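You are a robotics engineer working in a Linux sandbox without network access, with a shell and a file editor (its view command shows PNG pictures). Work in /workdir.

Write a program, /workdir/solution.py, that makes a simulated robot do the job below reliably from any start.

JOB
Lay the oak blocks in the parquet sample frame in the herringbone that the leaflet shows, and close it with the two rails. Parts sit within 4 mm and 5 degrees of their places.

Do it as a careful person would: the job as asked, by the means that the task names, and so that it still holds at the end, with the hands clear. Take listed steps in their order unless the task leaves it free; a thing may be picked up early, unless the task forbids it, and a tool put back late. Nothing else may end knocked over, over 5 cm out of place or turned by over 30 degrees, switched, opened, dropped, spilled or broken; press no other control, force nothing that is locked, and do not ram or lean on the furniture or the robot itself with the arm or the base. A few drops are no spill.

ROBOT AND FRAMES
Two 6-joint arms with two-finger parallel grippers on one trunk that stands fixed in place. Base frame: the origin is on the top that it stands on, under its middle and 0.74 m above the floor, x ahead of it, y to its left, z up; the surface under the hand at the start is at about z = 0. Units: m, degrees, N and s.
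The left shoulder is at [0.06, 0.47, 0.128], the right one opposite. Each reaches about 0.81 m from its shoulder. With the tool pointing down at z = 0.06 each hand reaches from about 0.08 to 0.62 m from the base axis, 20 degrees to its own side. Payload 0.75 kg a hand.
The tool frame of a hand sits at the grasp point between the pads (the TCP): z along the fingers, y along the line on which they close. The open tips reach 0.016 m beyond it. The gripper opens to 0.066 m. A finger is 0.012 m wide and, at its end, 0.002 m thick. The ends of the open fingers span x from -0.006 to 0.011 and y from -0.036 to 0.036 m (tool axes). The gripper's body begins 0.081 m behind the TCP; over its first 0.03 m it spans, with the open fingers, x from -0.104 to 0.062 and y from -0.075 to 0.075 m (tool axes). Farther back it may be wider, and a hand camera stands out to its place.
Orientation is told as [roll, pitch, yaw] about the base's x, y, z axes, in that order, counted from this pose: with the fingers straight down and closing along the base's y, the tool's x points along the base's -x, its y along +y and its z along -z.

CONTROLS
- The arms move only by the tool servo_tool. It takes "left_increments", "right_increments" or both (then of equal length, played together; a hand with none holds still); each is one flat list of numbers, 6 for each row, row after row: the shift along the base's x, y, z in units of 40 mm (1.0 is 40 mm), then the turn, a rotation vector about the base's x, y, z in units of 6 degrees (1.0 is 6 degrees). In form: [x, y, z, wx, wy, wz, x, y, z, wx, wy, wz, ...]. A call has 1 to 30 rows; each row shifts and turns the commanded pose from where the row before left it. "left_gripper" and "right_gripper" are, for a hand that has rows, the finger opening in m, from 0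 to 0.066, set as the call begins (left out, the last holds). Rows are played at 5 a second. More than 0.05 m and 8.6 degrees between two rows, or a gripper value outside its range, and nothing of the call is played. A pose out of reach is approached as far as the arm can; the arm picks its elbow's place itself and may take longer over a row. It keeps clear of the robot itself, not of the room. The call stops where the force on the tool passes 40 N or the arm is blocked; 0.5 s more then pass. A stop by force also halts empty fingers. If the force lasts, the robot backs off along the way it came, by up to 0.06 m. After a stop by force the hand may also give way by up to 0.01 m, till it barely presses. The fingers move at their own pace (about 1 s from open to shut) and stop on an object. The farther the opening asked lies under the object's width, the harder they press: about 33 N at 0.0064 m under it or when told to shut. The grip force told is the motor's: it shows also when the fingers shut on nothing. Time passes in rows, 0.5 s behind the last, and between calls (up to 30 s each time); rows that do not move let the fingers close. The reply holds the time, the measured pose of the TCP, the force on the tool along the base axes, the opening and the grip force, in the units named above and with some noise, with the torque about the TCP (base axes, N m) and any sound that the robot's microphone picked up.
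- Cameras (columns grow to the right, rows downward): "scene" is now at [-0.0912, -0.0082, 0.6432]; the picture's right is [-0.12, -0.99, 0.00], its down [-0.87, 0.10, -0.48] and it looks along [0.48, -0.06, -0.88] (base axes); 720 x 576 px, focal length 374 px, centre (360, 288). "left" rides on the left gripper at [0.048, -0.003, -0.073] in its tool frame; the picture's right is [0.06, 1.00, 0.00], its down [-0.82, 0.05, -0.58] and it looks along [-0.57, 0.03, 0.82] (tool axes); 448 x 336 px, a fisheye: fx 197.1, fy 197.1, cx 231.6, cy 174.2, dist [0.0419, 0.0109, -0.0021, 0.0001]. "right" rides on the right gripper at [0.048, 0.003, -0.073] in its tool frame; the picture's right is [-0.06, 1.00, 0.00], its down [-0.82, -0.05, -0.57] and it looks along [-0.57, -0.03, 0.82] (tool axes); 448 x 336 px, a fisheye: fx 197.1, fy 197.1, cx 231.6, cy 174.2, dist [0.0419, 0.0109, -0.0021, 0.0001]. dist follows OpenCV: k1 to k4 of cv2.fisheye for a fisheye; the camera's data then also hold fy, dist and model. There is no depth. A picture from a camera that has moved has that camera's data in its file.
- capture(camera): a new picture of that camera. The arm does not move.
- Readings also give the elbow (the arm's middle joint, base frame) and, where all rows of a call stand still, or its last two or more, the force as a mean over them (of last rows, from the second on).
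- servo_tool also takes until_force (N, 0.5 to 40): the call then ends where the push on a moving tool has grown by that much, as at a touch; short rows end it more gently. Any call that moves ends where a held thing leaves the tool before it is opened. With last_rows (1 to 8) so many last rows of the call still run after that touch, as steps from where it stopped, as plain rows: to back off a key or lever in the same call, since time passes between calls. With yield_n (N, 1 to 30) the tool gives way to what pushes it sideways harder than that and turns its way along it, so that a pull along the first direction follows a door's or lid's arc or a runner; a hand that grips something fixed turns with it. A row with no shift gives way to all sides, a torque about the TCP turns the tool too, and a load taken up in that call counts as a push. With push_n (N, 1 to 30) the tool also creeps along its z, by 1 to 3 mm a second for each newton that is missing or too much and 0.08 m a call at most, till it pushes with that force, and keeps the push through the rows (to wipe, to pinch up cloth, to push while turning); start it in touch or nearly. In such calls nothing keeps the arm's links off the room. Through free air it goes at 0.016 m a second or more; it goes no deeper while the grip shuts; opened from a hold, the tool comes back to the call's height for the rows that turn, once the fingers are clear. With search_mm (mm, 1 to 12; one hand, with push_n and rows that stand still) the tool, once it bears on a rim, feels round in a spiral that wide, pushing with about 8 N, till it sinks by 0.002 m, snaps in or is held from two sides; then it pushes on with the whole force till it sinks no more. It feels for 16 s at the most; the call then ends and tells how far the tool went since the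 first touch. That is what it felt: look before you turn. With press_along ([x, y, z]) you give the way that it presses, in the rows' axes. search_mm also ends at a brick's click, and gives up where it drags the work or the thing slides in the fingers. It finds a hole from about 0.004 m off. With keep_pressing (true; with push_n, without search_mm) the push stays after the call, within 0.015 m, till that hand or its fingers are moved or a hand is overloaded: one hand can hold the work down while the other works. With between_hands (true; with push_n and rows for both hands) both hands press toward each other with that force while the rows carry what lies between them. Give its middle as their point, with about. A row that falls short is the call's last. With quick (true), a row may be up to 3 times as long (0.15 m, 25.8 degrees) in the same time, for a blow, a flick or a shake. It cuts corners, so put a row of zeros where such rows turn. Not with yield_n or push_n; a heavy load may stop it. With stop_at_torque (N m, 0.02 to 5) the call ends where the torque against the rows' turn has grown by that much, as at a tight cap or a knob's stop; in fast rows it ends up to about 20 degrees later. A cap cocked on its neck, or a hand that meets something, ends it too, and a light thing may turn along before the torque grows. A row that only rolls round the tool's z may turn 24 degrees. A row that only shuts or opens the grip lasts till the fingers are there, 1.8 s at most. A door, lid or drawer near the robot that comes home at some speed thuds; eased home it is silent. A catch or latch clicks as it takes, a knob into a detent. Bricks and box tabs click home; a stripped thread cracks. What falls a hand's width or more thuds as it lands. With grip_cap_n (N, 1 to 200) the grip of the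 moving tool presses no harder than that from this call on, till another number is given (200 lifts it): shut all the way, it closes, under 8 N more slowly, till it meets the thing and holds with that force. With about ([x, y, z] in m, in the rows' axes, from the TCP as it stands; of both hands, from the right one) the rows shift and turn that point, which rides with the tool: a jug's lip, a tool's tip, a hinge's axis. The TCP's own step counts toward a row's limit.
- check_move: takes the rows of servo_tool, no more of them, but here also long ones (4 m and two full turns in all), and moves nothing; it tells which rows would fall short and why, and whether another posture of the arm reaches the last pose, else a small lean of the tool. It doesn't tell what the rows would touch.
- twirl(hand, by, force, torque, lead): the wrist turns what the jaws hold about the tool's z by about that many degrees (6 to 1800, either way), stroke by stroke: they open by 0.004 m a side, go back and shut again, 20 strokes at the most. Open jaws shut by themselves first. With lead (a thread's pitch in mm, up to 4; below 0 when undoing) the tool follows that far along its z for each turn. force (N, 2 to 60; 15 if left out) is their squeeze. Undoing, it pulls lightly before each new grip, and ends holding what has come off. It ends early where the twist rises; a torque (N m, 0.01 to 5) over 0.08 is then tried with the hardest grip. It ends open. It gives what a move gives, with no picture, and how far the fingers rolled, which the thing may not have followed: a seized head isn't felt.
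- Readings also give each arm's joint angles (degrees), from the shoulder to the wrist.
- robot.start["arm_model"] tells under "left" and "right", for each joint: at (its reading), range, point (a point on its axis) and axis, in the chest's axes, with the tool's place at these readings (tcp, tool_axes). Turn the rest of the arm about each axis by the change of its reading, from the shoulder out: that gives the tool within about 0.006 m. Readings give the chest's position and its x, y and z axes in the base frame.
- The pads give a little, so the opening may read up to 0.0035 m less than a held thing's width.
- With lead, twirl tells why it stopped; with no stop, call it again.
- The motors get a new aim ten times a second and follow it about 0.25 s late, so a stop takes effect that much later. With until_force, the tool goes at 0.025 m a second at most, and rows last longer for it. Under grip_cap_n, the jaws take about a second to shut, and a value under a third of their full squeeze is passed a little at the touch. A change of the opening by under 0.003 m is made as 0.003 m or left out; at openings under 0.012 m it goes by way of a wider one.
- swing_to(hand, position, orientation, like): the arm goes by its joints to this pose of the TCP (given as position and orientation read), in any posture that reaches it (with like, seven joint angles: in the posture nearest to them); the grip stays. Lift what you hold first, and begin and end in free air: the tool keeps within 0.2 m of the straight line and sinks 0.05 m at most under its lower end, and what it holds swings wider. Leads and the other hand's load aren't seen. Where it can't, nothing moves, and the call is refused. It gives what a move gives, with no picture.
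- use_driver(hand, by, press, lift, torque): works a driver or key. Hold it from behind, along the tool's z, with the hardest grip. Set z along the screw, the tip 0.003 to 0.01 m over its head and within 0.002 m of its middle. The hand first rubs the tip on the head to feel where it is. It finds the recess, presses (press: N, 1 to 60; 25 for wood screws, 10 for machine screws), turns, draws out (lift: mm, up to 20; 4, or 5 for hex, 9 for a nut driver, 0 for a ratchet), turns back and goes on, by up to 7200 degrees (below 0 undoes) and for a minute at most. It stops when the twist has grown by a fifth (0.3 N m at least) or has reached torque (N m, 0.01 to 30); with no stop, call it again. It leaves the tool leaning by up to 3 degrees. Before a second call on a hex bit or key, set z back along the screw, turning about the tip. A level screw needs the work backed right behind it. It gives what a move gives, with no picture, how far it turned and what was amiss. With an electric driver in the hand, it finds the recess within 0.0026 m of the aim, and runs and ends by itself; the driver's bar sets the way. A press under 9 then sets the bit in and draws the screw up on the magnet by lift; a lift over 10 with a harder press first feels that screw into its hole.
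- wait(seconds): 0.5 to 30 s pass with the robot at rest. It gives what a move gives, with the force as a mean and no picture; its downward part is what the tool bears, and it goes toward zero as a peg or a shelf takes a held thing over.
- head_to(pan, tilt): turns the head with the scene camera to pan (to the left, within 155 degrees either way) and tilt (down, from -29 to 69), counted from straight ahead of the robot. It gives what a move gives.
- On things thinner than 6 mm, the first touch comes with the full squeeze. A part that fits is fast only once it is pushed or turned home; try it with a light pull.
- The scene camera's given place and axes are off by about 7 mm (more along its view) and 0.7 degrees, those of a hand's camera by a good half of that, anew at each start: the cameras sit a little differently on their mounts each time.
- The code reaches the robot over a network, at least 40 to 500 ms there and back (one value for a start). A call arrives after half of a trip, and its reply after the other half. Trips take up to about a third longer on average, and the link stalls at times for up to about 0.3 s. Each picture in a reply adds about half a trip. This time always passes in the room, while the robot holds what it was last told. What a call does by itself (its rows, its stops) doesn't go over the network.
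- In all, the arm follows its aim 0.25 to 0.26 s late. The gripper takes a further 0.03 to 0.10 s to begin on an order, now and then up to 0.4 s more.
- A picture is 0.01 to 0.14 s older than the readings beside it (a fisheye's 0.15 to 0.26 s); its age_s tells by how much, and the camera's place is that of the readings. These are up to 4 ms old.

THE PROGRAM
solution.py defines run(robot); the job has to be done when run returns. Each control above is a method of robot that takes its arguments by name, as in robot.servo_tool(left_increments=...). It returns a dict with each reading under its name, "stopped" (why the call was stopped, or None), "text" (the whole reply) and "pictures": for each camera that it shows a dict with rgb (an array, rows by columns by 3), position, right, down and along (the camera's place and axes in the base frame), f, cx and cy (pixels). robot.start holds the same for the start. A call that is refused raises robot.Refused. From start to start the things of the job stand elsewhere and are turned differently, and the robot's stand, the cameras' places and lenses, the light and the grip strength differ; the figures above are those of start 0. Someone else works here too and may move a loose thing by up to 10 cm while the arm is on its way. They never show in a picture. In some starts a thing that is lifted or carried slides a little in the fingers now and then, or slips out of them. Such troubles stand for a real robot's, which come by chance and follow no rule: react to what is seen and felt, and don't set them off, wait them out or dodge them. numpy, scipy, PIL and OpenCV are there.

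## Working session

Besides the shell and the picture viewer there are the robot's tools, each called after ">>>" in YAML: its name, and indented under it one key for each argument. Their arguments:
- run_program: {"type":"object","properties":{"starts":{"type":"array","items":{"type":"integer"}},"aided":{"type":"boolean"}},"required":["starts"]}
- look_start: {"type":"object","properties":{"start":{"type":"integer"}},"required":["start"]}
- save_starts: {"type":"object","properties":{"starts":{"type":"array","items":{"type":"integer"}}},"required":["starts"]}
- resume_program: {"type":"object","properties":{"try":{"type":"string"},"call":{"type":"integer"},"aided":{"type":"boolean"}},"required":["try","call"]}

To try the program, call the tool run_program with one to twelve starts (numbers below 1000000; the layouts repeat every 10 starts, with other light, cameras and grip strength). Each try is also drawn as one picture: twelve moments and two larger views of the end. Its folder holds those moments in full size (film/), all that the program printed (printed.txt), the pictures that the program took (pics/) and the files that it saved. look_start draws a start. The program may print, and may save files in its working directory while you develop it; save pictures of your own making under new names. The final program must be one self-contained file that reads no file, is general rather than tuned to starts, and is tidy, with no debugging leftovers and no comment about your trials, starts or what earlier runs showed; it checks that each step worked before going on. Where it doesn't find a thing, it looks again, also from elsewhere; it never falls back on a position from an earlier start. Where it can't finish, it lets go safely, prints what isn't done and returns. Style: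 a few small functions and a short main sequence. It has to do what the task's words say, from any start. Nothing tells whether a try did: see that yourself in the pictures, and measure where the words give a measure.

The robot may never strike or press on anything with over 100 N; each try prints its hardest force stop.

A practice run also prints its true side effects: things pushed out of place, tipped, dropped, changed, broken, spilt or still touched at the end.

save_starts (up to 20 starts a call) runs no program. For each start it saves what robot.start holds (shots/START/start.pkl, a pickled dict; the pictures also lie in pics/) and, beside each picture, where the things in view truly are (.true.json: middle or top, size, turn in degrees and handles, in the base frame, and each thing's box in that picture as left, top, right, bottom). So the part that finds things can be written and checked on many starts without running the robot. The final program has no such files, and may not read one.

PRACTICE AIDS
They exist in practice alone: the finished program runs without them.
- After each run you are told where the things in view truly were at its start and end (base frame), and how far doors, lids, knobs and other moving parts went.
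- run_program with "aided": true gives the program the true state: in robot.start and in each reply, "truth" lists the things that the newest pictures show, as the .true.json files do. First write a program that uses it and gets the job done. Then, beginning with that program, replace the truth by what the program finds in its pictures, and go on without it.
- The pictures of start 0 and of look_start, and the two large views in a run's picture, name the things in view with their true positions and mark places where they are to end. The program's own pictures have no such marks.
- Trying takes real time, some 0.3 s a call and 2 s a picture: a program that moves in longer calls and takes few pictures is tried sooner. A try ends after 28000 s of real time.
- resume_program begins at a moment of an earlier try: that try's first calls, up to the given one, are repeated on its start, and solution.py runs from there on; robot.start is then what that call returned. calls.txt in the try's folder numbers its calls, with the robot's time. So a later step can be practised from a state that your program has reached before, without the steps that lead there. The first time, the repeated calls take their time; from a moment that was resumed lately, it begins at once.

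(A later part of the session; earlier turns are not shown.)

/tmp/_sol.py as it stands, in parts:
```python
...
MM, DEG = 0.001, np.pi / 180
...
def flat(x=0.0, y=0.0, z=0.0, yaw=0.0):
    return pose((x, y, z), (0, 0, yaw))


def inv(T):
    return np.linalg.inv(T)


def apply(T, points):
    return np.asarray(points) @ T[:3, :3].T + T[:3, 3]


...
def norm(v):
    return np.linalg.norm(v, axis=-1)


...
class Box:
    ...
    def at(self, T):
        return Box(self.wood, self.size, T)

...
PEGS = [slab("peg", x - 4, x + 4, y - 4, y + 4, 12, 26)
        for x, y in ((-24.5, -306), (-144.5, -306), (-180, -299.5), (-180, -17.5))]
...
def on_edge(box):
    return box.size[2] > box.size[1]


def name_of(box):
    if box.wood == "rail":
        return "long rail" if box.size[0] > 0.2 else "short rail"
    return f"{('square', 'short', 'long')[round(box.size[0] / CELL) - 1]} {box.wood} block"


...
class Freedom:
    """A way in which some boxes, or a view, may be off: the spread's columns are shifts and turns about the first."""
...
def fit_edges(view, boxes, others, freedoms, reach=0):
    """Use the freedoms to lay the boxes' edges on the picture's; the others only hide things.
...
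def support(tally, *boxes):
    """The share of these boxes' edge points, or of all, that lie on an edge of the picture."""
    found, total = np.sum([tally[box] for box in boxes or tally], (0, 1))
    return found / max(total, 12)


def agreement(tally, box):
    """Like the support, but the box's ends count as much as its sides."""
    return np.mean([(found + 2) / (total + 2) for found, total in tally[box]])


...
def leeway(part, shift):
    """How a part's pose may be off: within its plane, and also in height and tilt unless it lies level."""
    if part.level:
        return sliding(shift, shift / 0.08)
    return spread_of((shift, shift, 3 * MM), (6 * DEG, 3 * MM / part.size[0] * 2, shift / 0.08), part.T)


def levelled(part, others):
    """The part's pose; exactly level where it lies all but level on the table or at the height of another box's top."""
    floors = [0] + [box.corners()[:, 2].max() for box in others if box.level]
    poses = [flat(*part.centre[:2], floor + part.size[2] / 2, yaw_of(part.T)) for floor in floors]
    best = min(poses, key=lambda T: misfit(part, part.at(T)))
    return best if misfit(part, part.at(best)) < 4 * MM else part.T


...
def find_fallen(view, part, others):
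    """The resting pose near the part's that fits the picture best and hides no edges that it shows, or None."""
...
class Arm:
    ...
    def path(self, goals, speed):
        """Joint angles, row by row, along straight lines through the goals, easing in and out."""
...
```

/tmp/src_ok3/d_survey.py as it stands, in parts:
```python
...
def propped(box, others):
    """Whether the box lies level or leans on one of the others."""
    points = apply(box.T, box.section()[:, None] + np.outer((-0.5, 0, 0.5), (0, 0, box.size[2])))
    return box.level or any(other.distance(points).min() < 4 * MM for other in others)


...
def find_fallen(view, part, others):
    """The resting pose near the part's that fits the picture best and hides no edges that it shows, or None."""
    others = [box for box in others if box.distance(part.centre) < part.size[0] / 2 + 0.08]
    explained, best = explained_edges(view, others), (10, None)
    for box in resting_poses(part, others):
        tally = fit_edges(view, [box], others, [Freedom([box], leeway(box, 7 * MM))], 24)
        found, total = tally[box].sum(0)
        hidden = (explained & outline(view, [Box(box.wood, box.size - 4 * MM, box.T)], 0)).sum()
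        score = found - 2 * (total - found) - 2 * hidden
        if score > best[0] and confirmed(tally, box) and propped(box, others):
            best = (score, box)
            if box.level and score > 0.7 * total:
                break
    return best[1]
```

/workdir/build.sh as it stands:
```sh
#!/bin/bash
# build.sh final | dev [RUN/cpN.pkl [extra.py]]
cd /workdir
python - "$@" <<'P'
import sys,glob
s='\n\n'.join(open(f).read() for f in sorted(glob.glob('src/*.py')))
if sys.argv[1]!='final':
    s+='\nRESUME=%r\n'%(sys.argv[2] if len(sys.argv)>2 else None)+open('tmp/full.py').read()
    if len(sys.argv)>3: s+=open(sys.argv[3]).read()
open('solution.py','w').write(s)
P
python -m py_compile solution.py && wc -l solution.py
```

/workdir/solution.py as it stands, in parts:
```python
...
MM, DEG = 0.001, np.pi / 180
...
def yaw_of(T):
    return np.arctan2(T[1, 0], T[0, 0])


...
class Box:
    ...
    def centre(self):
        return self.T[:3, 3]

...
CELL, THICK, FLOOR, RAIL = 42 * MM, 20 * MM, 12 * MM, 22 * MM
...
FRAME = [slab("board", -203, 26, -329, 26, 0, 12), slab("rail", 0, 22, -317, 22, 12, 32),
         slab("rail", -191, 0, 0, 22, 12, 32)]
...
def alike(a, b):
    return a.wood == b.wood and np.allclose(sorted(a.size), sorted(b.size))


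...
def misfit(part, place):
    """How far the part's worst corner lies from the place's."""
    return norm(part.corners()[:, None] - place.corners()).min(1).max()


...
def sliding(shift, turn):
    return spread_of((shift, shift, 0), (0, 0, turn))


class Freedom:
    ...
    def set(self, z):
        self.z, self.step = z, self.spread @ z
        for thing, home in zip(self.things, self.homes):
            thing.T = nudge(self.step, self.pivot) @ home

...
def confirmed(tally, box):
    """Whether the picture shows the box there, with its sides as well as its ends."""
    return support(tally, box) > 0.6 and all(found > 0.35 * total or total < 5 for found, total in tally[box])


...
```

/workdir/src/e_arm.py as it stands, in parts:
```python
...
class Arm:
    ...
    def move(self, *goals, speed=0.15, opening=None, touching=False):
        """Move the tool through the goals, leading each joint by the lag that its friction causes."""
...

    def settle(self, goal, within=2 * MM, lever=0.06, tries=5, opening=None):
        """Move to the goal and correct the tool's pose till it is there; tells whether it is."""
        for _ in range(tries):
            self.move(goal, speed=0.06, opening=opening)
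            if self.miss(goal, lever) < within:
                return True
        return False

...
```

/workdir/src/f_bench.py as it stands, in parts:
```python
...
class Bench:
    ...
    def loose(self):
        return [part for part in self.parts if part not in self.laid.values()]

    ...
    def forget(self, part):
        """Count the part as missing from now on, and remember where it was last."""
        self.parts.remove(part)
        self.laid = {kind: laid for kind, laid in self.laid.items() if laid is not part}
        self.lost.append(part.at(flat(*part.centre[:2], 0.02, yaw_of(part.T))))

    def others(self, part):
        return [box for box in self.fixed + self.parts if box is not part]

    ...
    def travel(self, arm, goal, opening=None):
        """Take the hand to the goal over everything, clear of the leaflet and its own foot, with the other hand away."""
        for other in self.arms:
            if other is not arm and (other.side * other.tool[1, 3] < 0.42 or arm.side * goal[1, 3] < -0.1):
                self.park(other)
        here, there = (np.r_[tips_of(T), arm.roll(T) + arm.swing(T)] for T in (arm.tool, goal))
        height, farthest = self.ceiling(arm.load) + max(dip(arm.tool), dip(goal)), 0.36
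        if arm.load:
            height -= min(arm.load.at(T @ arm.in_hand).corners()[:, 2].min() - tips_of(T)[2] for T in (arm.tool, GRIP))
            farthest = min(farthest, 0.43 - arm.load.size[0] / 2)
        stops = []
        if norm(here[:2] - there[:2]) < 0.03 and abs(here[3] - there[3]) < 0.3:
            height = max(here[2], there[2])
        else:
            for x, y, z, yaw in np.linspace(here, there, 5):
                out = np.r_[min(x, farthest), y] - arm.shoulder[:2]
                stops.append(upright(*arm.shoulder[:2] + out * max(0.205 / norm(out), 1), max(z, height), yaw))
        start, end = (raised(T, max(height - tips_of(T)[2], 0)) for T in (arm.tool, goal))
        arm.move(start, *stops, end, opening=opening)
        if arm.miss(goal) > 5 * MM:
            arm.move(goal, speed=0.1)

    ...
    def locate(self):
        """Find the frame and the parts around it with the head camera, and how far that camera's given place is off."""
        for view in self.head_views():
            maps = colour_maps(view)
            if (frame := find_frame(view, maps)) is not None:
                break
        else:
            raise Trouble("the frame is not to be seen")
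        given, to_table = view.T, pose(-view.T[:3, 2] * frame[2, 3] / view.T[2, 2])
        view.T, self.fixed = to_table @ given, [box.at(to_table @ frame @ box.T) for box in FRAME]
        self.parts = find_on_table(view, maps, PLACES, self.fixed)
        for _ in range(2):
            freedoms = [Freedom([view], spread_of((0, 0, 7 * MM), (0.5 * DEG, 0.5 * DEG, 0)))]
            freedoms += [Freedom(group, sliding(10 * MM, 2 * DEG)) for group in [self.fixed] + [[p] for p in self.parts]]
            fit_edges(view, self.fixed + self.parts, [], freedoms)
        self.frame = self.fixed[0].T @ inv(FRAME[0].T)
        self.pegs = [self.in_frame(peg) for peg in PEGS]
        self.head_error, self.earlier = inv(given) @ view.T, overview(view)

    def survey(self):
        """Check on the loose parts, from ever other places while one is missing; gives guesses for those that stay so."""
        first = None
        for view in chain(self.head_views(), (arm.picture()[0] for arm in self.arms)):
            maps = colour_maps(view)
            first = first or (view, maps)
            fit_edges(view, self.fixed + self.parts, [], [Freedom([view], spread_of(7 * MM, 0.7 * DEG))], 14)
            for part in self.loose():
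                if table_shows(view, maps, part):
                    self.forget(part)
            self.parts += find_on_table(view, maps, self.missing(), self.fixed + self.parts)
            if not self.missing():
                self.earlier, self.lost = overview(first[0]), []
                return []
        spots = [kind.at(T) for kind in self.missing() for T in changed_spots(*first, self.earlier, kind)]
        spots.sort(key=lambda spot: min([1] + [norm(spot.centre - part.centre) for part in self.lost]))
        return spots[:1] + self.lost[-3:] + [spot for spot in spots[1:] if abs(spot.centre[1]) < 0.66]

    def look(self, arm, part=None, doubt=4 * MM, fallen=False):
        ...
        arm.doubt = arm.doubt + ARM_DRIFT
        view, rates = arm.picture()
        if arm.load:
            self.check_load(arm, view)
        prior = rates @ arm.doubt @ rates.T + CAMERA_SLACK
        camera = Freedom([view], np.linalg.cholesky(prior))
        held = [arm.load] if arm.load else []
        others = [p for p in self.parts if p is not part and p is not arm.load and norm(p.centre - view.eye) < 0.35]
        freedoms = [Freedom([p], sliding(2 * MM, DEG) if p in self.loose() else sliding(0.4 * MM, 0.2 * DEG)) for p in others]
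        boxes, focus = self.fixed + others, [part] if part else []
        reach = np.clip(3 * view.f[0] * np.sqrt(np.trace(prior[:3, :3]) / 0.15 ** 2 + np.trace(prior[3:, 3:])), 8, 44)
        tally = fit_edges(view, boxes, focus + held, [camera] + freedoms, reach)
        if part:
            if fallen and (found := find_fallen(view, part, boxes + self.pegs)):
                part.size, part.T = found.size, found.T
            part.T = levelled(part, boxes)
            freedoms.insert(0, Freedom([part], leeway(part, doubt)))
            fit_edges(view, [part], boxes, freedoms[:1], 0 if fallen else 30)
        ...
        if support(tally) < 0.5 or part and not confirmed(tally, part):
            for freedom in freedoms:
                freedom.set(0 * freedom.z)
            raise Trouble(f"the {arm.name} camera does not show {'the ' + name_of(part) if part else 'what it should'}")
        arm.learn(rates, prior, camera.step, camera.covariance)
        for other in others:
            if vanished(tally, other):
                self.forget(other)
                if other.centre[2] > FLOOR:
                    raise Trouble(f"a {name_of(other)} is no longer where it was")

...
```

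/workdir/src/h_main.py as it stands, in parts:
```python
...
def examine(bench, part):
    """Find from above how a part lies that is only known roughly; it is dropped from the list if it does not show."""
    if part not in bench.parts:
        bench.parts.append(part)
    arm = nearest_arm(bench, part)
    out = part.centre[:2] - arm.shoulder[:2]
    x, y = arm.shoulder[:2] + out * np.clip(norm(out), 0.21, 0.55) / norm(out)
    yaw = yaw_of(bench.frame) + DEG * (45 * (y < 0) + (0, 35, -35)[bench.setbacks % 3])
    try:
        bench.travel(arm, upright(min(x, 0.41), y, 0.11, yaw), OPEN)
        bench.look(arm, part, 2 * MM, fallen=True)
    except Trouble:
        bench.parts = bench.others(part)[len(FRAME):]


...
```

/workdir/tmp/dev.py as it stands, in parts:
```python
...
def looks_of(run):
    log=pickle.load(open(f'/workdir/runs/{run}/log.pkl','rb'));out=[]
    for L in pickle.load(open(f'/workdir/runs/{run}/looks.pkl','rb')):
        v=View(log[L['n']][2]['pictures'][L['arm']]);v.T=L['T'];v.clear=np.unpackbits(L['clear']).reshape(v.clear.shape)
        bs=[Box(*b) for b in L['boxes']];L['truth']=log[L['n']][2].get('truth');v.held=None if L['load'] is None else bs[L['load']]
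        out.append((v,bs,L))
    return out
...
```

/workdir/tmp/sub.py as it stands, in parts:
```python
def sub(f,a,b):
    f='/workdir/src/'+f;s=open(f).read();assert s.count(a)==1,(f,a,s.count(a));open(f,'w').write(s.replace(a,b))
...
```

View /workdir/tmp/a.png

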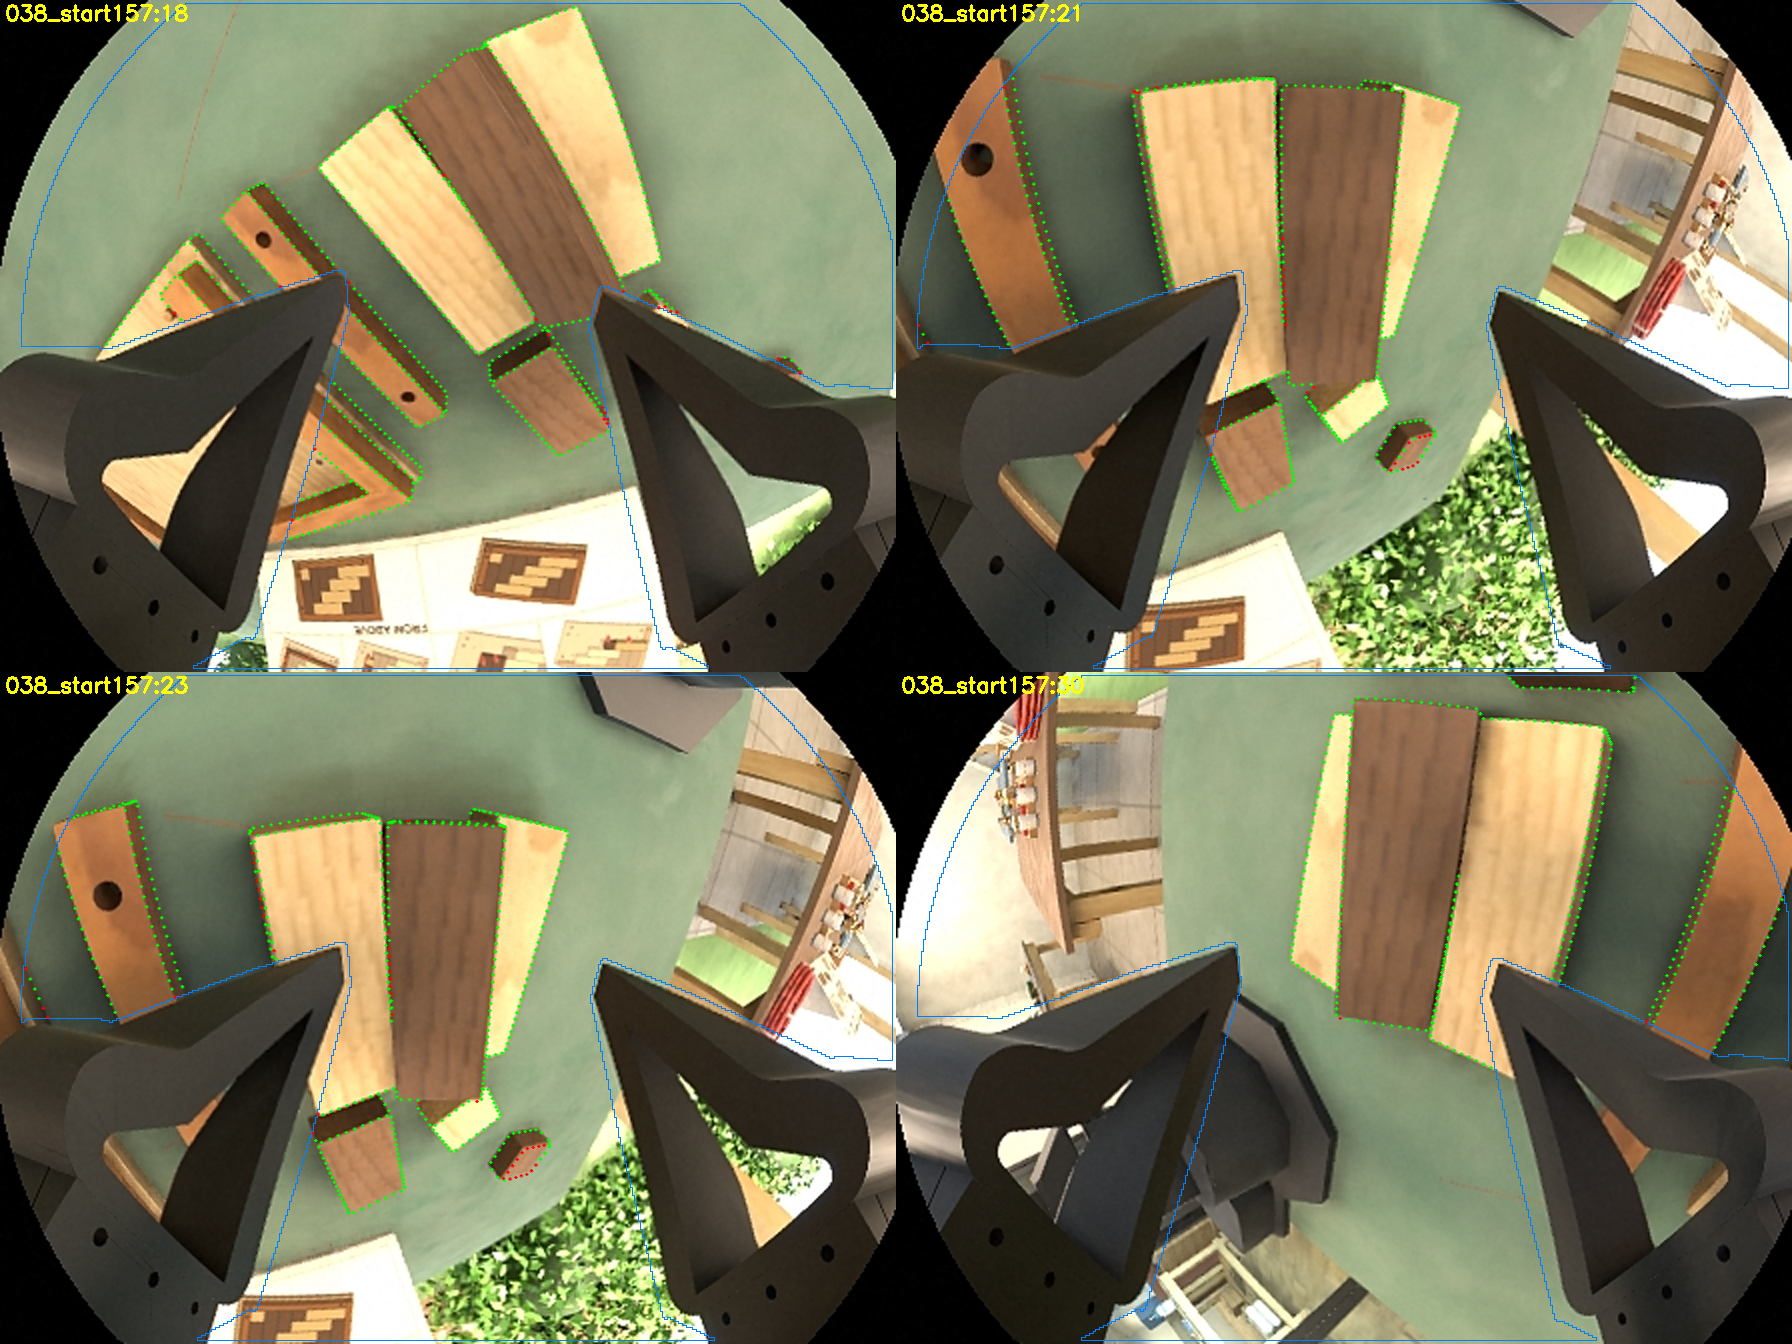

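```bash
cd /workdir && cat > tmp/t_agree.py <<'P'
import sys,time;sys.path.insert(0,'/workdir/tmp')
from dev import *
for run in sys.argv[1:]:
  try: LL=looks_of(run)
  except Exception as e: print(run,'skip');continue
  for i,(v,bs,L) in enumerate(LL):
    if not L['fallen'] or not L['truth'] or run=='030_start151' and i>118: continue
    p=bs[L['part']];p.size,p.T=L['P0'];others=[b for b in bs if b is not p];pegs=[q.at(L['frame']@q.T) for q in PEGS]
    f=find_fallen(v,p,others+pegs)
    if not f: continue
    TF=flat(.4045,.1575 if L['frame'][1,3]>.11 else .0575)
    tr=[t for t in L['truth'] if 'leaf' not in t['name'] and ('rail' in t['name'])==(p.wood=='rail') and (p.wood=='rail' or p.wood in t['name']) and abs(max(t['size'])-p.size[0])<.022]
    if not tr: continue
    err=min(norm(apply(L['frame']@inv(TF),t['centre'])-f.centre) for t in tr)*1e3
    tally=fit_edges(v,[f],others,[Freedom([f],leeway(f,MM))])
    f.T=levelled(f,others)
    print(run[4:],i,name_of(p)[:9],'BAD' if err>6 else 'ok ','%.0f'%err,'flat' if f.level and not on_edge(f) else 'tilt','%.2f %.2f'%(agreement(tally,f),support(tally,f)),tally[f].ravel())
P
(python tmp/t_agree.py 037_start122 038_start120 038_start138 038_start157 033_start169 034_start151 > tmp/ag1.txt 2>&1 &  python tmp/t_agree.py 038_start165 038_start179 038_start202 030_start122 035_start133 032_start122 > tmp/ag2.txt 2>&1; wait); cat tmp/ag1.txt tmp/ag2.txt | awk '{print}' | grep -v " ok .* flat \(0.9\|1.0\)" | grep -v " ok .* tilt \(0.9\|1.0\)"; cat tmp/ag?.txt | wc -l
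```

```text
Still running in the background as job /tmp/bash_jobs.1000/6b8962fbf1f9 (pid 7863).
```

```bash
cd /workdir; J=/tmp/bash_jobs.1000/6b8962fbf1f9; ls $J; cat $J/rc 2>/dev/null; cat $J/stdout | head -60; wc -l tmp/ag?.txt; pgrep -af t_agree
```

```text
pid
rc
stderr
stdout
waiter
0
start122 21 long dark ok  0 flat 0.89 0.85 [77 93 16 17]
start122 34 long ligh BAD 301 tilt 0.94 0.93 [34 34 34 39]
start122 35 long dark BAD 42 tilt 0.74 0.78 [65 75 20 34]
start122 37 long ligh BAD 302 tilt 0.85 0.88 [45 46 18 26]
start122 40 long dark BAD 13 tilt 0.88 0.89 [34 34 21 28]
start122 45 long dark BAD 32 tilt 0.75 0.79 [63 70 20 35]
start122 47 long dark BAD 31 tilt 0.82 0.86 [57 60 20 30]
start122 50 long dark BAD 15 tilt 0.86 0.88 [41 41 18 26]
start122 53 long dark BAD 40 tilt 0.73 0.77 [65 76 21 36]
start122 54 long dark BAD 39 tilt 0.82 0.85 [51 54 21 31]
start122 56 long dark BAD 14 tilt 0.86 0.88 [38 38 18 26]
start122 57 long dark BAD 31 tilt 0.67 0.74 [53 59 11 27]
start122 58 long dark BAD 19 tilt 0.79 0.81 [42 46 18 28]
start122 61 long ligh BAD 297 tilt 0.93 0.88 [ 5  5 18 21]
start122 62 long dark BAD 29 tilt 0.75 0.79 [55 61 19 33]
start122 64 long dark BAD 29 tilt 0.82 0.87 [64 66 18 28]
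start122 81 long ligh BAD 301 tilt 0.91 0.91 [32 32 27 33]
start122 82 long dark BAD 35 tilt 0.76 0.78 [62 71 24 39]
start122 83 long dark BAD 36 tilt 0.85 0.89 [63 64 20 29]
start122 89 long ligh BAD 286 tilt 0.91 0.90 [27 27 27 33]
start122 90 long dark BAD 42 tilt 0.72 0.76 [64 76 20 35]
start122 92 long dark BAD 35 tilt 0.89 0.92 [63 64 20 26]
start122 111 long dark BAD 17 tilt 0.82 0.83 [37 39 18 27]
start122 112 long ligh BAD 301 tilt 1.00 0.00 [0 0 0 0]
start122 115 long ligh BAD 302 tilt 0.96 0.96 [33 33 32 35]
start122 116 long dark BAD 38 tilt 0.79 0.83 [65 71 20 31]
start122 118 long ligh BAD 302 tilt 0.89 0.90 [29 29 16 21]
start122 121 long dark BAD 21 tilt 0.77 0.80 [45 50 18 29]
start122 124 long ligh BAD 301 tilt 0.90 0.87 [11 11 15 19]
start122 132 long dark BAD 26 tilt 0.80 0.86 [67 71 17 27]
start122 135 long ligh BAD 317 tilt 0.95 0.94 [20 21 30 32]
start122 137 long dark BAD 24 tilt 0.76 0.77 [38 42 18 31]
start122 138 long ligh BAD 317 tilt 0.87 0.87 [24 24 15 21]
start122 139 long dark BAD 31 tilt 0.75 0.78 [59 67 21 35]
start122 141 long dark BAD 26 tilt 0.83 0.90 [60 60 14 22]
start120 31 short dar BAD 66 tilt 0.81 0.83 [42 49 10 14]
start120 138 long rail ok  0 flat 0.88 0.82 [127 156  14  15]
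start138 73 square da BAD 51 tilt 0.87 0.86 [20 22 16 20]
start138 79 square da BAD 53 tilt 0.83 0.82 [24 25 16 24]
start138 81 square da ok  2 tilt 0.88 0.87 [30 34 38 44]
start157 48 square li ok  2 flat 0.85 0.84 [21 31 32 32]
start157 129 square li ok  1 flat 0.89 0.87 [31 31 35 45]
start157 145 short rai ok  2 flat 0.82 0.96 [86 86  5  9]
start165 42 long ligh ok  0 flat 0.85 0.76 [68 99 30 30]
start179 60 short dar ok  1 tilt 0.83 0.75 [39 60 23 23]
start179 63 short dar BAD 8 tilt 0.66 0.69 [56 59 15 44]
start179 115 short rai ok  1 flat 0.87 0.86 [132 153  12  14]
start179 123 short rai ok  1 flat 0.83 0.79 [ 92 117  11  13]
start202 12 long dark ok  2 tilt 0.82 0.85 [ 89 102  21  28]
start202 15 long dark ok  2 flat 0.81 0.90 [102 103  18  30]
start202 30 long dark ok  4 flat 0.84 0.86 [49 54 19 25]
start202 66 long ligh ok  0 flat 0.88 0.81 [74 99 30 30]
start122 35 short dar ok  5 tilt 0.79 0.79 [42 45 28 44]
146
  96 tmp/ag1.txt
  50 tmp/ag2.txt
 146 total
```

```bash
cd /workdir && rm -rf /tmp/src_ok4 && cp -r src /tmp/src_ok4 && python - <<'P'
import sys;sys.path.insert(0,'tmp')
from sub import *
sub('d_survey.py','''        if score > best[0] and confirmed(tally, box) and propped(box, others):
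''','''        plain = confirmed(tally, box) and (box.level and not on_edge(box) or agreement(tally, box) > 0.82)
        if score > best[0] and plain and propped(box, others):
''')
sub('f_bench.py','''                if other.centre[2] > FLOOR:
''','''                if other.centre[2] > FLOOR and not fallen:
''')
sub('f_bench.py','''        self.lost.append(part.at(flat(*part.centre[:2], 0.02, yaw_of(part.T))))
''','''        trace = part.at(flat(*part.centre[:2], 0.02, yaw_of(part.T)))
        self.lost = [trace] + [old for old in self.lost if not alike(old, trace) or misfit(old, trace) > 0.02]
''')
sub('f_bench.py','''        return spots[:1] + self.lost[-3:] + [spot for spot in spots[1:] if abs(spot.centre[1]) < 0.66]
''','''        traces = [trace.at(trace.T) for trace in self.lost]
        return spots[:1] + traces + [spot for spot in spots[1:] if abs(spot.centre[1]) < 0.66]
''')
sub('f_bench.py','''        """Take the hand to the goal over everything, clear of the leaflet and its own foot, with the other hand away."""''',
'''        """Take the hand to the goal over everything, clear of the leaflet and its foot, with the other hand away."""''')
sub('f_bench.py','''            freedoms += [Freedom(group, sliding(10 * MM, 2 * DEG)) for group in [self.fixed] + [[p] for p in self.parts]]
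''','''            groups = [self.fixed] + [[part] for part in self.parts]
            freedoms += [Freedom(group, sliding(10 * MM, 2 * DEG)) for group in groups]
''')
sub('f_bench.py','''        """Check on the loose parts, from ever other places while one is missing; gives guesses for those that stay so."""''',
'''        """Check on the loose parts, from ever other places while one is missing; guesses where the rest may lie."""''')
sub('f_bench.py','''        freedoms = [Freedom([p], sliding(2 * MM, DEG) if p in self.loose() else sliding(0.4 * MM, 0.2 * DEG)) for p in others]
''','''        freedoms = [Freedom([p], sliding(2 * MM, DEG) * (1 if p in self.loose() else 0.2)) for p in others]
''')
sub('e_arm.py','''tries=5, opening=None):''','''tries=5):''')
sub('e_arm.py','''            self.move(goal, speed=0.06, opening=opening)
''','''            self.move(goal, speed=0.06)
''')
sub('h_main.py','''        bench.parts = bench.others(part)[len(FRAME):]
''','''        bench.parts = [other for other in bench.parts if other is not part]
''')
P
grep -n "settle(" src/*.py | grep opening; awk 'length>120 {print FILENAME": "FNR": "length}' src/*.py
./build.sh final && python - <<'P'
import ast,re,collections
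src=open('/workdir/solution.py').read();t=ast.parse(src)
names=collections.Counter(re.findall(r'[A-Za-z_]\w*',re.sub(r'""".*?"""','',src,flags=re.S)))
defs=set()
for n in ast.walk(t):
    if isinstance(n,(ast.FunctionDef,ast.ClassDef)): defs.add(n.name)
    if isinstance(n,ast.Name) and isinstance(n.ctx,ast.Store): defs.add(n.id)
    if isinstance(n,ast.Attribute) and isinstance(n.ctx,ast.Store): defs.add(n.attr)
    if isinstance(n,ast.alias): defs.add(n.asname or n.name)
print('once:',[d for d in defs if names[d]<2])
for f in ast.walk(t):
    if isinstance(f,ast.FunctionDef):
        st={n.id for n in ast.walk(f) if isinstance(n,ast.Name) and isinstance(n.ctx,ast.Store)}|{a.arg for a in f.args.args}
        ld={n.id for n in ast.walk(f) if isinstance(n,ast.Name) and isinstance(n.ctx,ast.Load)}
        u=st-ld-{'_','self'}
        if u: print(f.name,u)
P
```

```text
1621 solution.py
once: ['run']
```

>>> run_program:
  starts: [204,205,206,207,208,209,210,211,212,213]
  aided: false

```text
start 204: the program ran to its end; ended at 1435 s after 728 calls; force stops 0; side effects: none; picture: runs/039_start204/film.png
truly, at the start (base frame, m): long light oak block middle [0.231, 0.293, 0.01], turned -9.0 degrees; long light oak block middle [0.254, -0.272, 0.01], turned 3.0 degrees; long light oak block middle [0.22, 0.386, 0.01], turned 2.0 degrees; square light oak block middle [0.442, 0.38, 0.01], turned 17.0 degrees; square dark oak block middle [0.463, -0.431, 0.01], turned -14.0 degrees; long light oak block middle [0.199, -0.362, 0.01], turned -3.0 degrees; long dark oak block middle [0.262, 0.474, 0.01], turned -11.0 degrees; short dark oak block middle [0.383, 0.288, 0.01], turned -20.0 degrees; short dark oak block middle [0.373, -0.351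, 0.01], turned 7.0 degrees; long dark oak block middle [0.239, -0.438, 0.01], turned -5.0 degrees; square dark oak block middle [0.512, 0.432, 0.01], turned 3.0 degrees; long dark oak block middle [0.429, -0.28, 0.01], turned 9.0 degrees; short frame rail middle [0.286, 0.22, 0.01], turned 0.0 degrees; long frame rail middle [0.399, -0.21, 0.01], turned 0.0 degrees; parquet leaflet middle [0.595, 0.044, 0.133], turned -98.0 degrees
truly, at the end (base frame, m): long light oak block middle [0.3, 0.053, 0.022], turned 90.0 degrees; long light oak block middle [0.342, 0.011, 0.022], turned 90.0 degrees; long light oak block middle [0.258, 0.094, 0.022], turned 90.0 degrees; square light oak block middle [0.258, -0.114, 0.022], turned -180.0 degrees; square dark oak block middle [0.259, 0.011, 0.022], turned -180.0 degrees; long light oak block middle [0.384, -0.03, 0.022], turned 90.0 degrees; long dark oak block middle [0.341, 0.137, 0.022], turned 0.0 degrees; short dark oak block middle [0.362, 0.095, 0.022], turned 0.0 degrees; short dark oak block middle [0.279, -0.031, 0.022], turned 0.0 degrees; long dark oak block middle [0.341, -0.114, 0.022], turned 0.0 degrees; square dark oak block middle [0.384, 0.053, 0.022], turned 0.0 degrees; long dark oak block middle [0.3, -0.073, 0.022], turned 0.0 degrees; short frame rail middle [0.32, -0.149, 0.022], turned -180.0 degrees; long frame rail middle [0.224, -0.001, 0.022], turned -90.0 degrees
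Trying again: a part is no longer where it was.
All blocks and both rails are in place.

start 205: the program ran to its end; ended at 1481 s after 718 calls; force stops 0; side effects: none; picture: runs/039_start205/film.png
truly, at the start (base frame, m): long light oak block middle [0.237, 0.302, 0.01], turned -8.0 degrees; long light oak block middle [0.23, -0.276, 0.01], turned 6.0 degrees; long light oak block middle [0.247, 0.372, 0.01], turned -1.0 degrees; square light oak block middle [0.517, 0.353, 0.01], turned -8.0 degrees; square dark oak block middle [0.513, -0.428, 0.01], turned 4.0 degrees; long light oak block middle [0.27, -0.351, 0.01], turned -2.0 degrees; long dark oak block middle [0.247, 0.444, 0.01], turned 7.0 degrees; short dark oak block middle [0.423, 0.304, 0.01], turned 4.0 degrees; short dark oak block middle [0.413, -0.363, 0.01], turned 0.0 degrees; long dark oak block middle [0.267, -0.444, 0.01], turned -6.0 degrees; square dark oak block middle [0.492, 0.463, 0.01], turned 6.0 degrees; long dark oak block middle [0.48, -0.281, 0.01], turned -9.0 degrees; short frame rail middle [0.332, 0.225, 0.01], turned -9.0 degrees; long frame rail middle [0.338, -0.218, 0.01], turned -1.0 degrees
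truly, at the end (base frame, m): long light oak block middle [0.3, 0.053, 0.022], turned 90.0 degrees; long light oak block middle [0.342, 0.011, 0.022], turned 90.0 degrees; long light oak block middle [0.258, 0.094, 0.022], turned 90.0 degrees; square light oak block middle [0.258, -0.115, 0.022], turned 90.0 degrees; square dark oak block middle [0.259, 0.01, 0.022], turned 0.0 degrees; long light oak block middle [0.384, -0.03, 0.022], turned 90.0 degrees; long dark oak block middle [0.341, 0.137, 0.022], turned 0.0 degrees; short dark oak block middle [0.362, 0.095, 0.022], turned -180.0 degrees; short dark oak block middle [0.279, -0.032, 0.022], turned 0.0 degrees; long dark oak block middle [0.341, -0.114, 0.022], turned 0.0 degrees; square dark oak block middle [0.384, 0.053, 0.022], turned 0.0 degrees; long dark oak block middle [0.3, -0.073, 0.022], turned -180.0 degrees; short frame rail middle [0.32, -0.148, 0.022], turned -180.0 degrees; long frame rail middle [0.224, -0.001, 0.022], turned 90.0 degrees
Trying again: the left camera does not show the long dark block.
All blocks and both rails are in place.

start 206: the program ran to its end; ended at 1469 s after 735 calls; force stops 0; side effects: none; picture: runs/039_start206/film.png
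truly, at the start (base frame, m): long light oak block middle [0.197, 0.294, 0.01], turned -10.0 degrees; long light oak block middle [0.16, -0.253, 0.01], turned -30.0 degrees; long light oak block middle [0.271, 0.375, 0.01], turned 0.0 degrees; square light oak block middle [0.31, 0.294, 0.01], turned 18.0 degrees; square dark oak block middle [0.378, -0.444, 0.01], turned -12.0 degrees; long light oak block middle [0.234, -0.354, 0.01], turned 3.0 degrees; long dark oak block middle [0.262, 0.44, 0.01], turned 6.0 degrees; short dark oak block middle [0.397, 0.286, 0.01], turned -7.0 degrees; short dark oak block middle [0.479, -0.374, 0.01], turned -26.0 degrees; long dark oak block middle [0.261, -0.457, 0.01], turned 26.0 degrees; square dark oak block middle [0.383, 0.361, 0.01], turned -27.0 degrees; long dark oak block middle [0.461, -0.281, 0.01], turned 10.0 degrees; short frame rail middle [0.268, 0.217, 0.01], turned -3.0 degrees; long frame rail middle [0.402, -0.221, 0.01], turned 1.0 degrees; parquet leaflet middle [0.583, 0.065, 0.133], turned -95.0 degrees
truly, at the end (base frame, m): long light oak block middle [0.3, 0.053, 0.022], turned 90.0 degrees; long light oak block middle [0.342, 0.011, 0.022], turned 90.0 degrees; long light oak block middle [0.258, 0.094, 0.022], turned 90.0 degrees; square light oak block middle [0.258, -0.114, 0.022], turned 0.0 degrees; square dark oak block middle [0.259, 0.011, 0.022], turned 90.0 degrees; long light oak block middle [0.384, -0.03, 0.022], turned 90.0 degrees; long dark oak block middle [0.341, 0.137, 0.022], turned 0.0 degrees; short dark oak block middle [0.362, 0.095, 0.022], turned 0.0 degrees; short dark oak block middle [0.279, -0.031, 0.022], turned -180.0 degrees; long dark oak block middle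 [0.341, -0.114, 0.022], turned 0.0 degrees; square dark oak block middle [0.384, 0.053, 0.022], turned 90.0 degrees; long dark oak block middle [0.3, -0.072, 0.022], turned -180.0 degrees; short frame rail middle [0.32, -0.149, 0.022], turned -180.0 degrees; long frame rail middle [0.224, -0.001, 0.022], turned 90.0 degrees
Trying again: the long dark block slipped out of the right hand.
All blocks and both rails are in place.

start 207: the program ran to its end; ended at 1622 s after 765 calls; force stops 0; side effects: none; picture: runs/039_start207/film.png
truly, at the start (base frame, m): long light oak block middle [0.283, 0.304, 0.01], turned 4.0 degrees; long light oak block middle [0.182, -0.283, 0.01], turned -9.0 degrees; long light oak block middle [0.282, 0.376, 0.01], turned -6.0 degrees; square light oak block middle [0.399, 0.373, 0.01], turned 26.0 degrees; square dark oak block middle [0.462, -0.443, 0.01], turned 5.0 degrees; long light oak block middle [0.241, -0.359, 0.01], turned 7.0 degrees; long dark oak block middle [0.256, 0.463, 0.01], turned 15.0 degrees; short dark oak block middle [0.407, 0.302, 0.01], turned 5.0 degrees; short dark oak block middle [0.419, -0.355, 0.01], turned 5.0 degrees; long dark oak block middle [0.268, -0.45, 0.01], turned -20.0 degrees; square dark oak block middle [0.498, 0.449, 0.01], turned -23.0 degrees; long dark oak block middle [0.497, -0.284, 0.01], turned -6.0 degrees; short frame rail middle [0.292, 0.229, 0.01], turned 2.0 degrees; long frame rail middle [0.367, -0.206, 0.01], turned 1.0 degrees
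truly, at the end (base frame, m): long light oak block middle [0.3, 0.053, 0.022], turned 90.0 degrees; long light oak block middle [0.342, 0.011, 0.022], turned 90.0 degrees; long light oak block middle [0.258, 0.094, 0.022], turned 90.0 degrees; square light oak block middle [0.258, -0.114, 0.022], turned -180.0 degrees; square dark oak block middle [0.259, 0.011, 0.022], turned 0.0 degrees; long light oak block middle [0.384, -0.03, 0.022], turned 90.0 degrees; long dark oak block middle [0.341, 0.137, 0.022], turned 0.0 degrees; short dark oak block middle [0.363, 0.095, 0.022], turned -180.0 degrees; short dark oak block middle [0.279, -0.031, 0.022], turned 0.0 degrees; long dark oak block middle [0.341, -0.114, 0.022], turned 0.0 degrees; square dark oak block middle [0.384, 0.053, 0.022], turned -90.0 degrees; long dark oak block middle [0.3, -0.073, 0.022], turned -180.0 degrees; short frame rail middle [0.32, -0.149, 0.022], turned -180.0 degrees; long frame rail middle [0.224, -0.001, 0.022], turned 90.0 degrees
Trying again: the long light block slipped out of the right hand.
Trying again: the short dark block slipped out of the right hand.
Trying again: the short dark block has slid in the fingers.
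All blocks and both rails are in place.

start 208: the program ran to its end; ended at 1616 s after 837 calls; force stops 0; side effects: none; picture: runs/039_start208/film.png
truly, at the start (base frame, m): long light oak block middle [0.258, 0.305, 0.01], turned 4.0 degrees; long light oak block middle [0.273, -0.263, 0.01], turned 0.0 degrees; long light oak block middle [0.28, 0.382, 0.01], turned 2.0 degrees; square light oak block middle [0.39, 0.347, 0.01], turned -8.0 degrees; square dark oak block middle [0.509, -0.34, 0.01], turned 12.0 degrees; long light oak block middle [0.128, -0.3, 0.01], turned -4.0 degrees; long dark oak block middle [0.266, 0.479, 0.01], turned -23.0 degrees; short dark oak block middle [0.427, 0.28, 0.01], turned 5.0 degrees; short dark oak block middle [0.333, -0.356, 0.01], turned -3.0 degrees; long dark oak block middle [0.242, -0.457, 0.01], turned -26.0 degrees; square dark oak block middle [0.4, 0.481, 0.01], turned 16.0 degrees; long dark oak block middle [0.438, -0.278, 0.01], turned -1.0 degrees; short frame rail middle [0.324, 0.22, 0.01], turned 6.0 degrees; long frame rail middle [0.392, -0.207, 0.01], turned -3.0 degrees; parquet leaflet middle [0.616, 0.061, 0.133], turned -95.0 degrees
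truly, at the end (base frame, m): long light oak block middle [0.3, 0.053, 0.022], turned 90.0 degrees; long light oak block middle [0.342, 0.011, 0.022], turned 90.0 degrees; long light oak block middle [0.258, 0.095, 0.022], turned 90.0 degrees; square light oak block middle [0.258, -0.114, 0.022], turned 90.0 degrees; square dark oak block middle [0.259, 0.011, 0.022], turned 0.0 degrees; long light oak block middle [0.384, -0.03, 0.022], turned 90.0 degrees; long dark oak block middle [0.341, 0.137, 0.022], turned 0.0 degrees; short dark oak block middle [0.362, 0.095, 0.022], turned -180.0 degrees; short dark oak block middle [0.279, -0.031, 0.022], turned 0.0 degrees; long dark oak block middle [0.342, -0.114, 0.022], turned 0.0 degrees; square dark oak block middle [0.383, 0.053, 0.022], turned 0.0 degrees; long dark oak block middle [0.3, -0.072, 0.022], turned -180.0 degrees; short frame rail middle [0.32, -0.148, 0.022], turned -180.0 degrees; long frame rail middle [0.224, -0.001, 0.022], turned 90.0 degrees
Trying again: a part is no longer where it was.
Trying again: a part is no longer where it was.
All blocks and both rails are in place.

start 209: the program ran to its end; ended at 1341 s after 677 calls; force stops 0; side effects: none; picture: runs/039_start209/film.png
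truly, at the start (base frame, m): long light oak block middle [0.223, 0.283, 0.01], turned 1.0 degrees; long light oak block middle [0.269, -0.284, 0.01], turned 1.0 degrees; long light oak block middle [0.195, 0.357, 0.01], turned 14.0 degrees; square light oak block middle [0.427, 0.386, 0.01], turned -5.0 degrees; square dark oak block middle [0.336, -0.373, 0.01], turned -14.0 degrees; long light oak block middle [0.227, -0.354, 0.01], turned -2.0 degrees; long dark oak block middle [0.26, 0.432, 0.01], turned 1.0 degrees; short dark oak block middle [0.362, 0.31, 0.01], turned 2.0 degrees; short dark oak block middle [0.42, -0.349, 0.01], turned 2.0 degrees; long dark oak block middle [0.249, -0.446, 0.01], turned -2.0 degrees; square dark oak block middle [0.428, 0.486, 0.01], turned -18.0 degrees; long dark oak block middle [0.43, -0.281, 0.01], turned 3.0 degrees; short frame rail middle [0.411, 0.237, 0.01], turned 2.0 degrees; long frame rail middle [0.429, -0.213, 0.01], turned 5.0 degrees; parquet leaflet middle [0.633, 0.065, 0.133], turned -91.0 degrees
truly, at the end (base frame, m): long light oak block middle [0.3, 0.053, 0.022], turned 90.0 degrees; long light oak block middle [0.342, 0.011, 0.022], turned 90.0 degrees; long light oak block middle [0.258, 0.094, 0.022], turned 90.0 degrees; square light oak block middle [0.258, -0.114, 0.022], turned 90.0 degrees; square dark oak block middle [0.259, 0.011, 0.022], turned 90.0 degrees; long light oak block middle [0.384, -0.03, 0.022], turned 90.0 degrees; long dark oak block middle [0.341, 0.137, 0.022], turned 0.0 degrees; short dark oak block middle [0.362, 0.095, 0.022], turned 0.0 degrees; short dark oak block middle [0.279, -0.031, 0.022], turned 0.0 degrees; long dark oak block middle [0.341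, -0.114, 0.022], turned 0.0 degrees; square dark oak block middle [0.384, 0.053, 0.022], turned -90.0 degrees; long dark oak block middle [0.3, -0.072, 0.022], turned -180.0 degrees; short frame rail middle [0.32, -0.149, 0.022], turned -180.0 degrees; long frame rail middle [0.224, -0.001, 0.022], turned -90.0 degrees
All blocks and both rails are in place.

start 210: the program ran to its end; ended at 1442 s after 775 calls; force stops 0; side effects: none; picture: runs/039_start210/film.png
truly, at the start (base frame, m): long light oak block middle [0.223, 0.201, 0.01], turned 2.0 degrees; long light oak block middle [0.166, -0.347, 0.01], turned -17.0 degrees; long light oak block middle [0.274, 0.268, 0.01], turned -1.0 degrees; square light oak block middle [0.422, 0.28, 0.01], turned 20.0 degrees; square dark oak block middle [0.468, -0.521, 0.01], turned 5.0 degrees; long light oak block middle [0.258, -0.445, 0.01], turned -13.0 degrees; long dark oak block middle [0.181, 0.346, 0.01], turned 19.0 degrees; short dark oak block middle [0.375, 0.205, 0.01], turned -5.0 degrees; short dark oak block middle [0.409, -0.45, 0.01], turned -12.0 degrees; long dark oak block middle [0.254, -0.539, 0.01], turned -16.0 degrees; square dark oak block middle [0.302, 0.39, 0.01], turned -14.0 degrees; long dark oak block middle [0.426, -0.375, 0.01], turned 1.0 degrees; short frame rail middle [0.293, 0.145, 0.01], turned -2.0 degrees; long frame rail middle [0.417, -0.323, 0.01], turned -1.0 degrees; parquet leaflet middle [0.587, 0.013, 0.133], turned -97.0 degrees
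truly, at the end (base frame, m): long light oak block middle [0.3, -0.047, 0.022], turned 90.0 degrees; long light oak block middle [0.342, -0.089, 0.022], turned 90.0 degrees; long light oak block middle [0.258, -0.006, 0.022], turned 90.0 degrees; square light oak block middle [0.258, -0.214, 0.022], turned -180.0 degrees; square dark oak block middle [0.259, -0.089, 0.022], turned 0.0 degrees; long light oak block middle [0.384, -0.13, 0.022], turned 90.0 degrees; long dark oak block middle [0.341, 0.037, 0.022], turned 0.0 degrees; short dark oak block middle [0.362, -0.005, 0.022], turned 0.0 degrees; short dark oak block middle [0.279, -0.131, 0.022], turned 0.0 degrees; long dark oak block middle [0.341, -0.214, 0.022], turned 0.0 degrees; square dark oak block middle [0.384, -0.047, 0.022], turned 0.0 degrees; long dark oak block middle [0.3, -0.172, 0.022], turned 0.0 degrees; short frame rail middle [0.32, -0.249, 0.022], turned -180.0 degrees; long frame rail middle [0.224, -0.101, 0.022], turned -90.0 degrees
Trying again: the left camera does not show the long light block.
Trying again: the short rail slipped out of the left hand.
All blocks and both rails are in place.

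start 211: the program ran to its end; ended at 1223 s after 694 calls; force stops 0; side effects: none; picture: runs/039_start211/film.png
truly, at the start (base frame, m): long light oak block middle [0.251, 0.305, 0.01], turned -8.0 degrees; long light oak block middle [0.263, -0.289, 0.01], turned 3.0 degrees; long light oak block middle [0.265, 0.37, 0.01], turned 0.0 degrees; square light oak block middle [0.406, 0.357, 0.01], turned 6.0 degrees; square dark oak block middle [0.415, -0.42, 0.01], turned -13.0 degrees; long light oak block middle [0.231, -0.35, 0.01], turned 1.0 degrees; long dark oak block middle [0.259, 0.465, 0.01], turned -21.0 degrees; short dark oak block middle [0.41, 0.277, 0.01], turned -37.0 degrees; short dark oak block middle [0.384, -0.351, 0.01], turned 0.0 degrees; long dark oak block middle [0.261, -0.465, 0.01], turned 28.0 degrees; square dark oak block middle [0.379, 0.478, 0.01], turned 34.0 degrees; long dark oak block middle [0.43, -0.283, 0.01], turned -1.0 degrees; short frame rail middle [0.238, 0.222, 0.01], turned 3.0 degrees; long frame rail middle [0.32, -0.211, 0.01], turned 6.0 degrees
truly, at the end (base frame, m): long light oak block middle [0.3, 0.053, 0.022], turned 90.0 degrees; long light oak block middle [0.342, 0.011, 0.022], turned 90.0 degrees; long light oak block middle [0.258, 0.094, 0.022], turned 90.0 degrees; square light oak block middle [0.258, -0.114, 0.022], turned 90.0 degrees; square dark oak block middle [0.259, 0.011, 0.022], turned -180.0 degrees; long light oak block middle [0.384, -0.03, 0.022], turned 90.0 degrees; long dark oak block middle [0.341, 0.136, 0.022], turned 0.0 degrees; short dark oak block middle [0.363, 0.095, 0.022], turned 0.0 degrees; short dark oak block middle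 [0.279, -0.031, 0.022], turned 0.0 degrees; long dark oak block middle [0.341, -0.114, 0.022], turned 0.0 degrees; square dark oak block middle [0.384, 0.053, 0.022], turned -180.0 degrees; long dark oak block middle [0.3, -0.072, 0.022], turned -180.0 degrees; short frame rail middle [0.32, -0.148, 0.022], turned -180.0 degrees; long frame rail middle [0.224, -0.001, 0.022], turned 90.0 degrees
Trying again: the left camera does not show the long dark block.
All blocks and both rails are in place.

start 212: the program ran to its end; ended at 1744 s after 957 calls; force stops 0; side effects: none; picture: runs/039_start212/film.png
truly, at the start (base frame, m): long light oak block middle [0.215, 0.294, 0.01], turned 11.0 degrees; long light oak block middle [0.212, -0.251, 0.01], turned 23.0 degrees; long light oak block middle [0.211, 0.386, 0.01], turned 1.0 degrees; square light oak block middle [0.388, 0.372, 0.01], turned -30.0 degrees; square dark oak block middle [0.434, -0.453, 0.01], turned -7.0 degrees; long light oak block middle [0.24, -0.34, 0.01], turned -4.0 degrees; long dark oak block middle [0.245, 0.477, 0.01], turned -22.0 degrees; short dark oak block middle [0.375, 0.296, 0.01], turned 8.0 degrees; short dark oak block middle [0.428, -0.361, 0.01], turned -6.0 degrees; long dark oak block middle [0.244, -0.456, 0.01], turned -23.0 degrees; square dark oak block middle [0.511, 0.393, 0.01], turned 11.0 degrees; long dark oak block middle [0.457, -0.285, 0.01], turned 4.0 degrees; short frame rail middle [0.335, 0.232, 0.01], turned 1.0 degrees; long frame rail middle [0.452, -0.189, 0.01], turned 11.0 degrees
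truly, at the end (base frame, m): long light oak block middle [0.3, 0.053, 0.022], turned 90.0 degrees; long light oak block middle [0.342, 0.011, 0.022], turned 90.0 degrees; long light oak block middle [0.258, 0.094, 0.022], turned 90.0 degrees; square light oak block middle [0.258, -0.114, 0.022], turned 90.0 degrees; square dark oak block middle [0.259, 0.011, 0.022], turned 0.0 degrees; long light oak block middle [0.384, -0.03, 0.022], turned 90.0 degrees; long dark oak block middle [0.341, 0.136, 0.022], turned 0.0 degrees; short dark oak block middle [0.362, 0.095, 0.022], turned 0.0 degrees; short dark oak block middle [0.279, -0.031, 0.022], turned -180.0 degrees; long dark oak block middle [0.341, -0.114, 0.022], turned 0.0 degrees; square dark oak block middle [0.384, 0.053, 0.022], turned -90.0 degrees; long dark oak block middle [0.3, -0.073, 0.022], turned -180.0 degrees; short frame rail middle [0.32, -0.148, 0.022], turned -180.0 degrees; long frame rail middle [0.224, -0.001, 0.022], turned -90.0 degrees
Trying again: the left camera does not show the long dark block.
Trying again: the fingers did not get down behind the long dark block.
Trying again: the square dark block slipped out of the left hand.
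Trying again: the long light block does not go home.
Trying again: the square dark block has slid in the fingers.
All blocks and both rails are in place.

start 213: the program ran to its end; ended at 1380 s after 725 calls; force stops 0; side effects: none; picture: runs/039_start213/film.png
truly, at the start (base frame, m): long light oak block middle [0.241, 0.201, 0.01], turned 10.0 degrees; long light oak block middle [0.261, -0.385, 0.01], turned -1.0 degrees; long light oak block middle [0.254, 0.285, 0.01], turned 0.0 degrees; square light oak block middle [0.469, 0.131, 0.01], turned -7.0 degrees; square dark oak block middle [0.502, -0.54, 0.01], turned 25.0 degrees; long light oak block middle [0.254, -0.453, 0.01], turned -2.0 degrees; long dark oak block middle [0.219, 0.371, 0.01], turned -7.0 degrees; short dark oak block middle [0.381, 0.192, 0.01], turned 3.0 degrees; short dark oak block middle [0.501, -0.452, 0.01], turned 0.0 degrees; long dark oak block middle [0.221, -0.566, 0.01], turned -19.0 degrees; square dark oak block middle [0.469, 0.298, 0.01], turned 4.0 degrees; long dark oak block middle [0.438, -0.371, 0.01], turned 8.0 degrees; short frame rail middle [0.305, 0.133, 0.01], turned -3.0 degrees; long frame rail middle [0.372, -0.303, 0.01], turned 3.0 degrees; parquet leaflet middle [0.62, -0.018, 0.133], turned -91.0 degrees
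truly, at the end (base frame, m): long light oak block middle [0.3, -0.047, 0.022], turned -90.0 degrees; long light oak block middle [0.342, -0.089, 0.022], turned 90.0 degrees; long light oak block middle [0.258, -0.006, 0.022], turned 90.0 degrees; square light oak block middle [0.258, -0.214, 0.022], turned -180.0 degrees; square dark oak block middle [0.259, -0.089, 0.022], turned -90.0 degrees; long light oak block middle [0.384, -0.13, 0.022], turned 90.0 degrees; long dark oak block middle [0.341, 0.037, 0.022], turned 0.0 degrees; short dark oak block middle [0.362, -0.005, 0.022], turned 0.0 degrees; short dark oak block middle [0.279, -0.131, 0.022], turned 0.0 degrees; long dark oak block middle [0.341, -0.214, 0.022], turned 0.0 degrees; square dark oak block middle [0.384, -0.047, 0.022], turned -180.0 degrees; long dark oak block middle [0.3, -0.173, 0.022], turned 0.0 degrees; short frame rail middle [0.32, -0.248, 0.022], turned 180.0 degrees; long frame rail middle [0.224, -0.101, 0.022], turned 90.0 degrees
Trying again: the right camera does not show the long dark block.
All blocks and both rails are in place.
```

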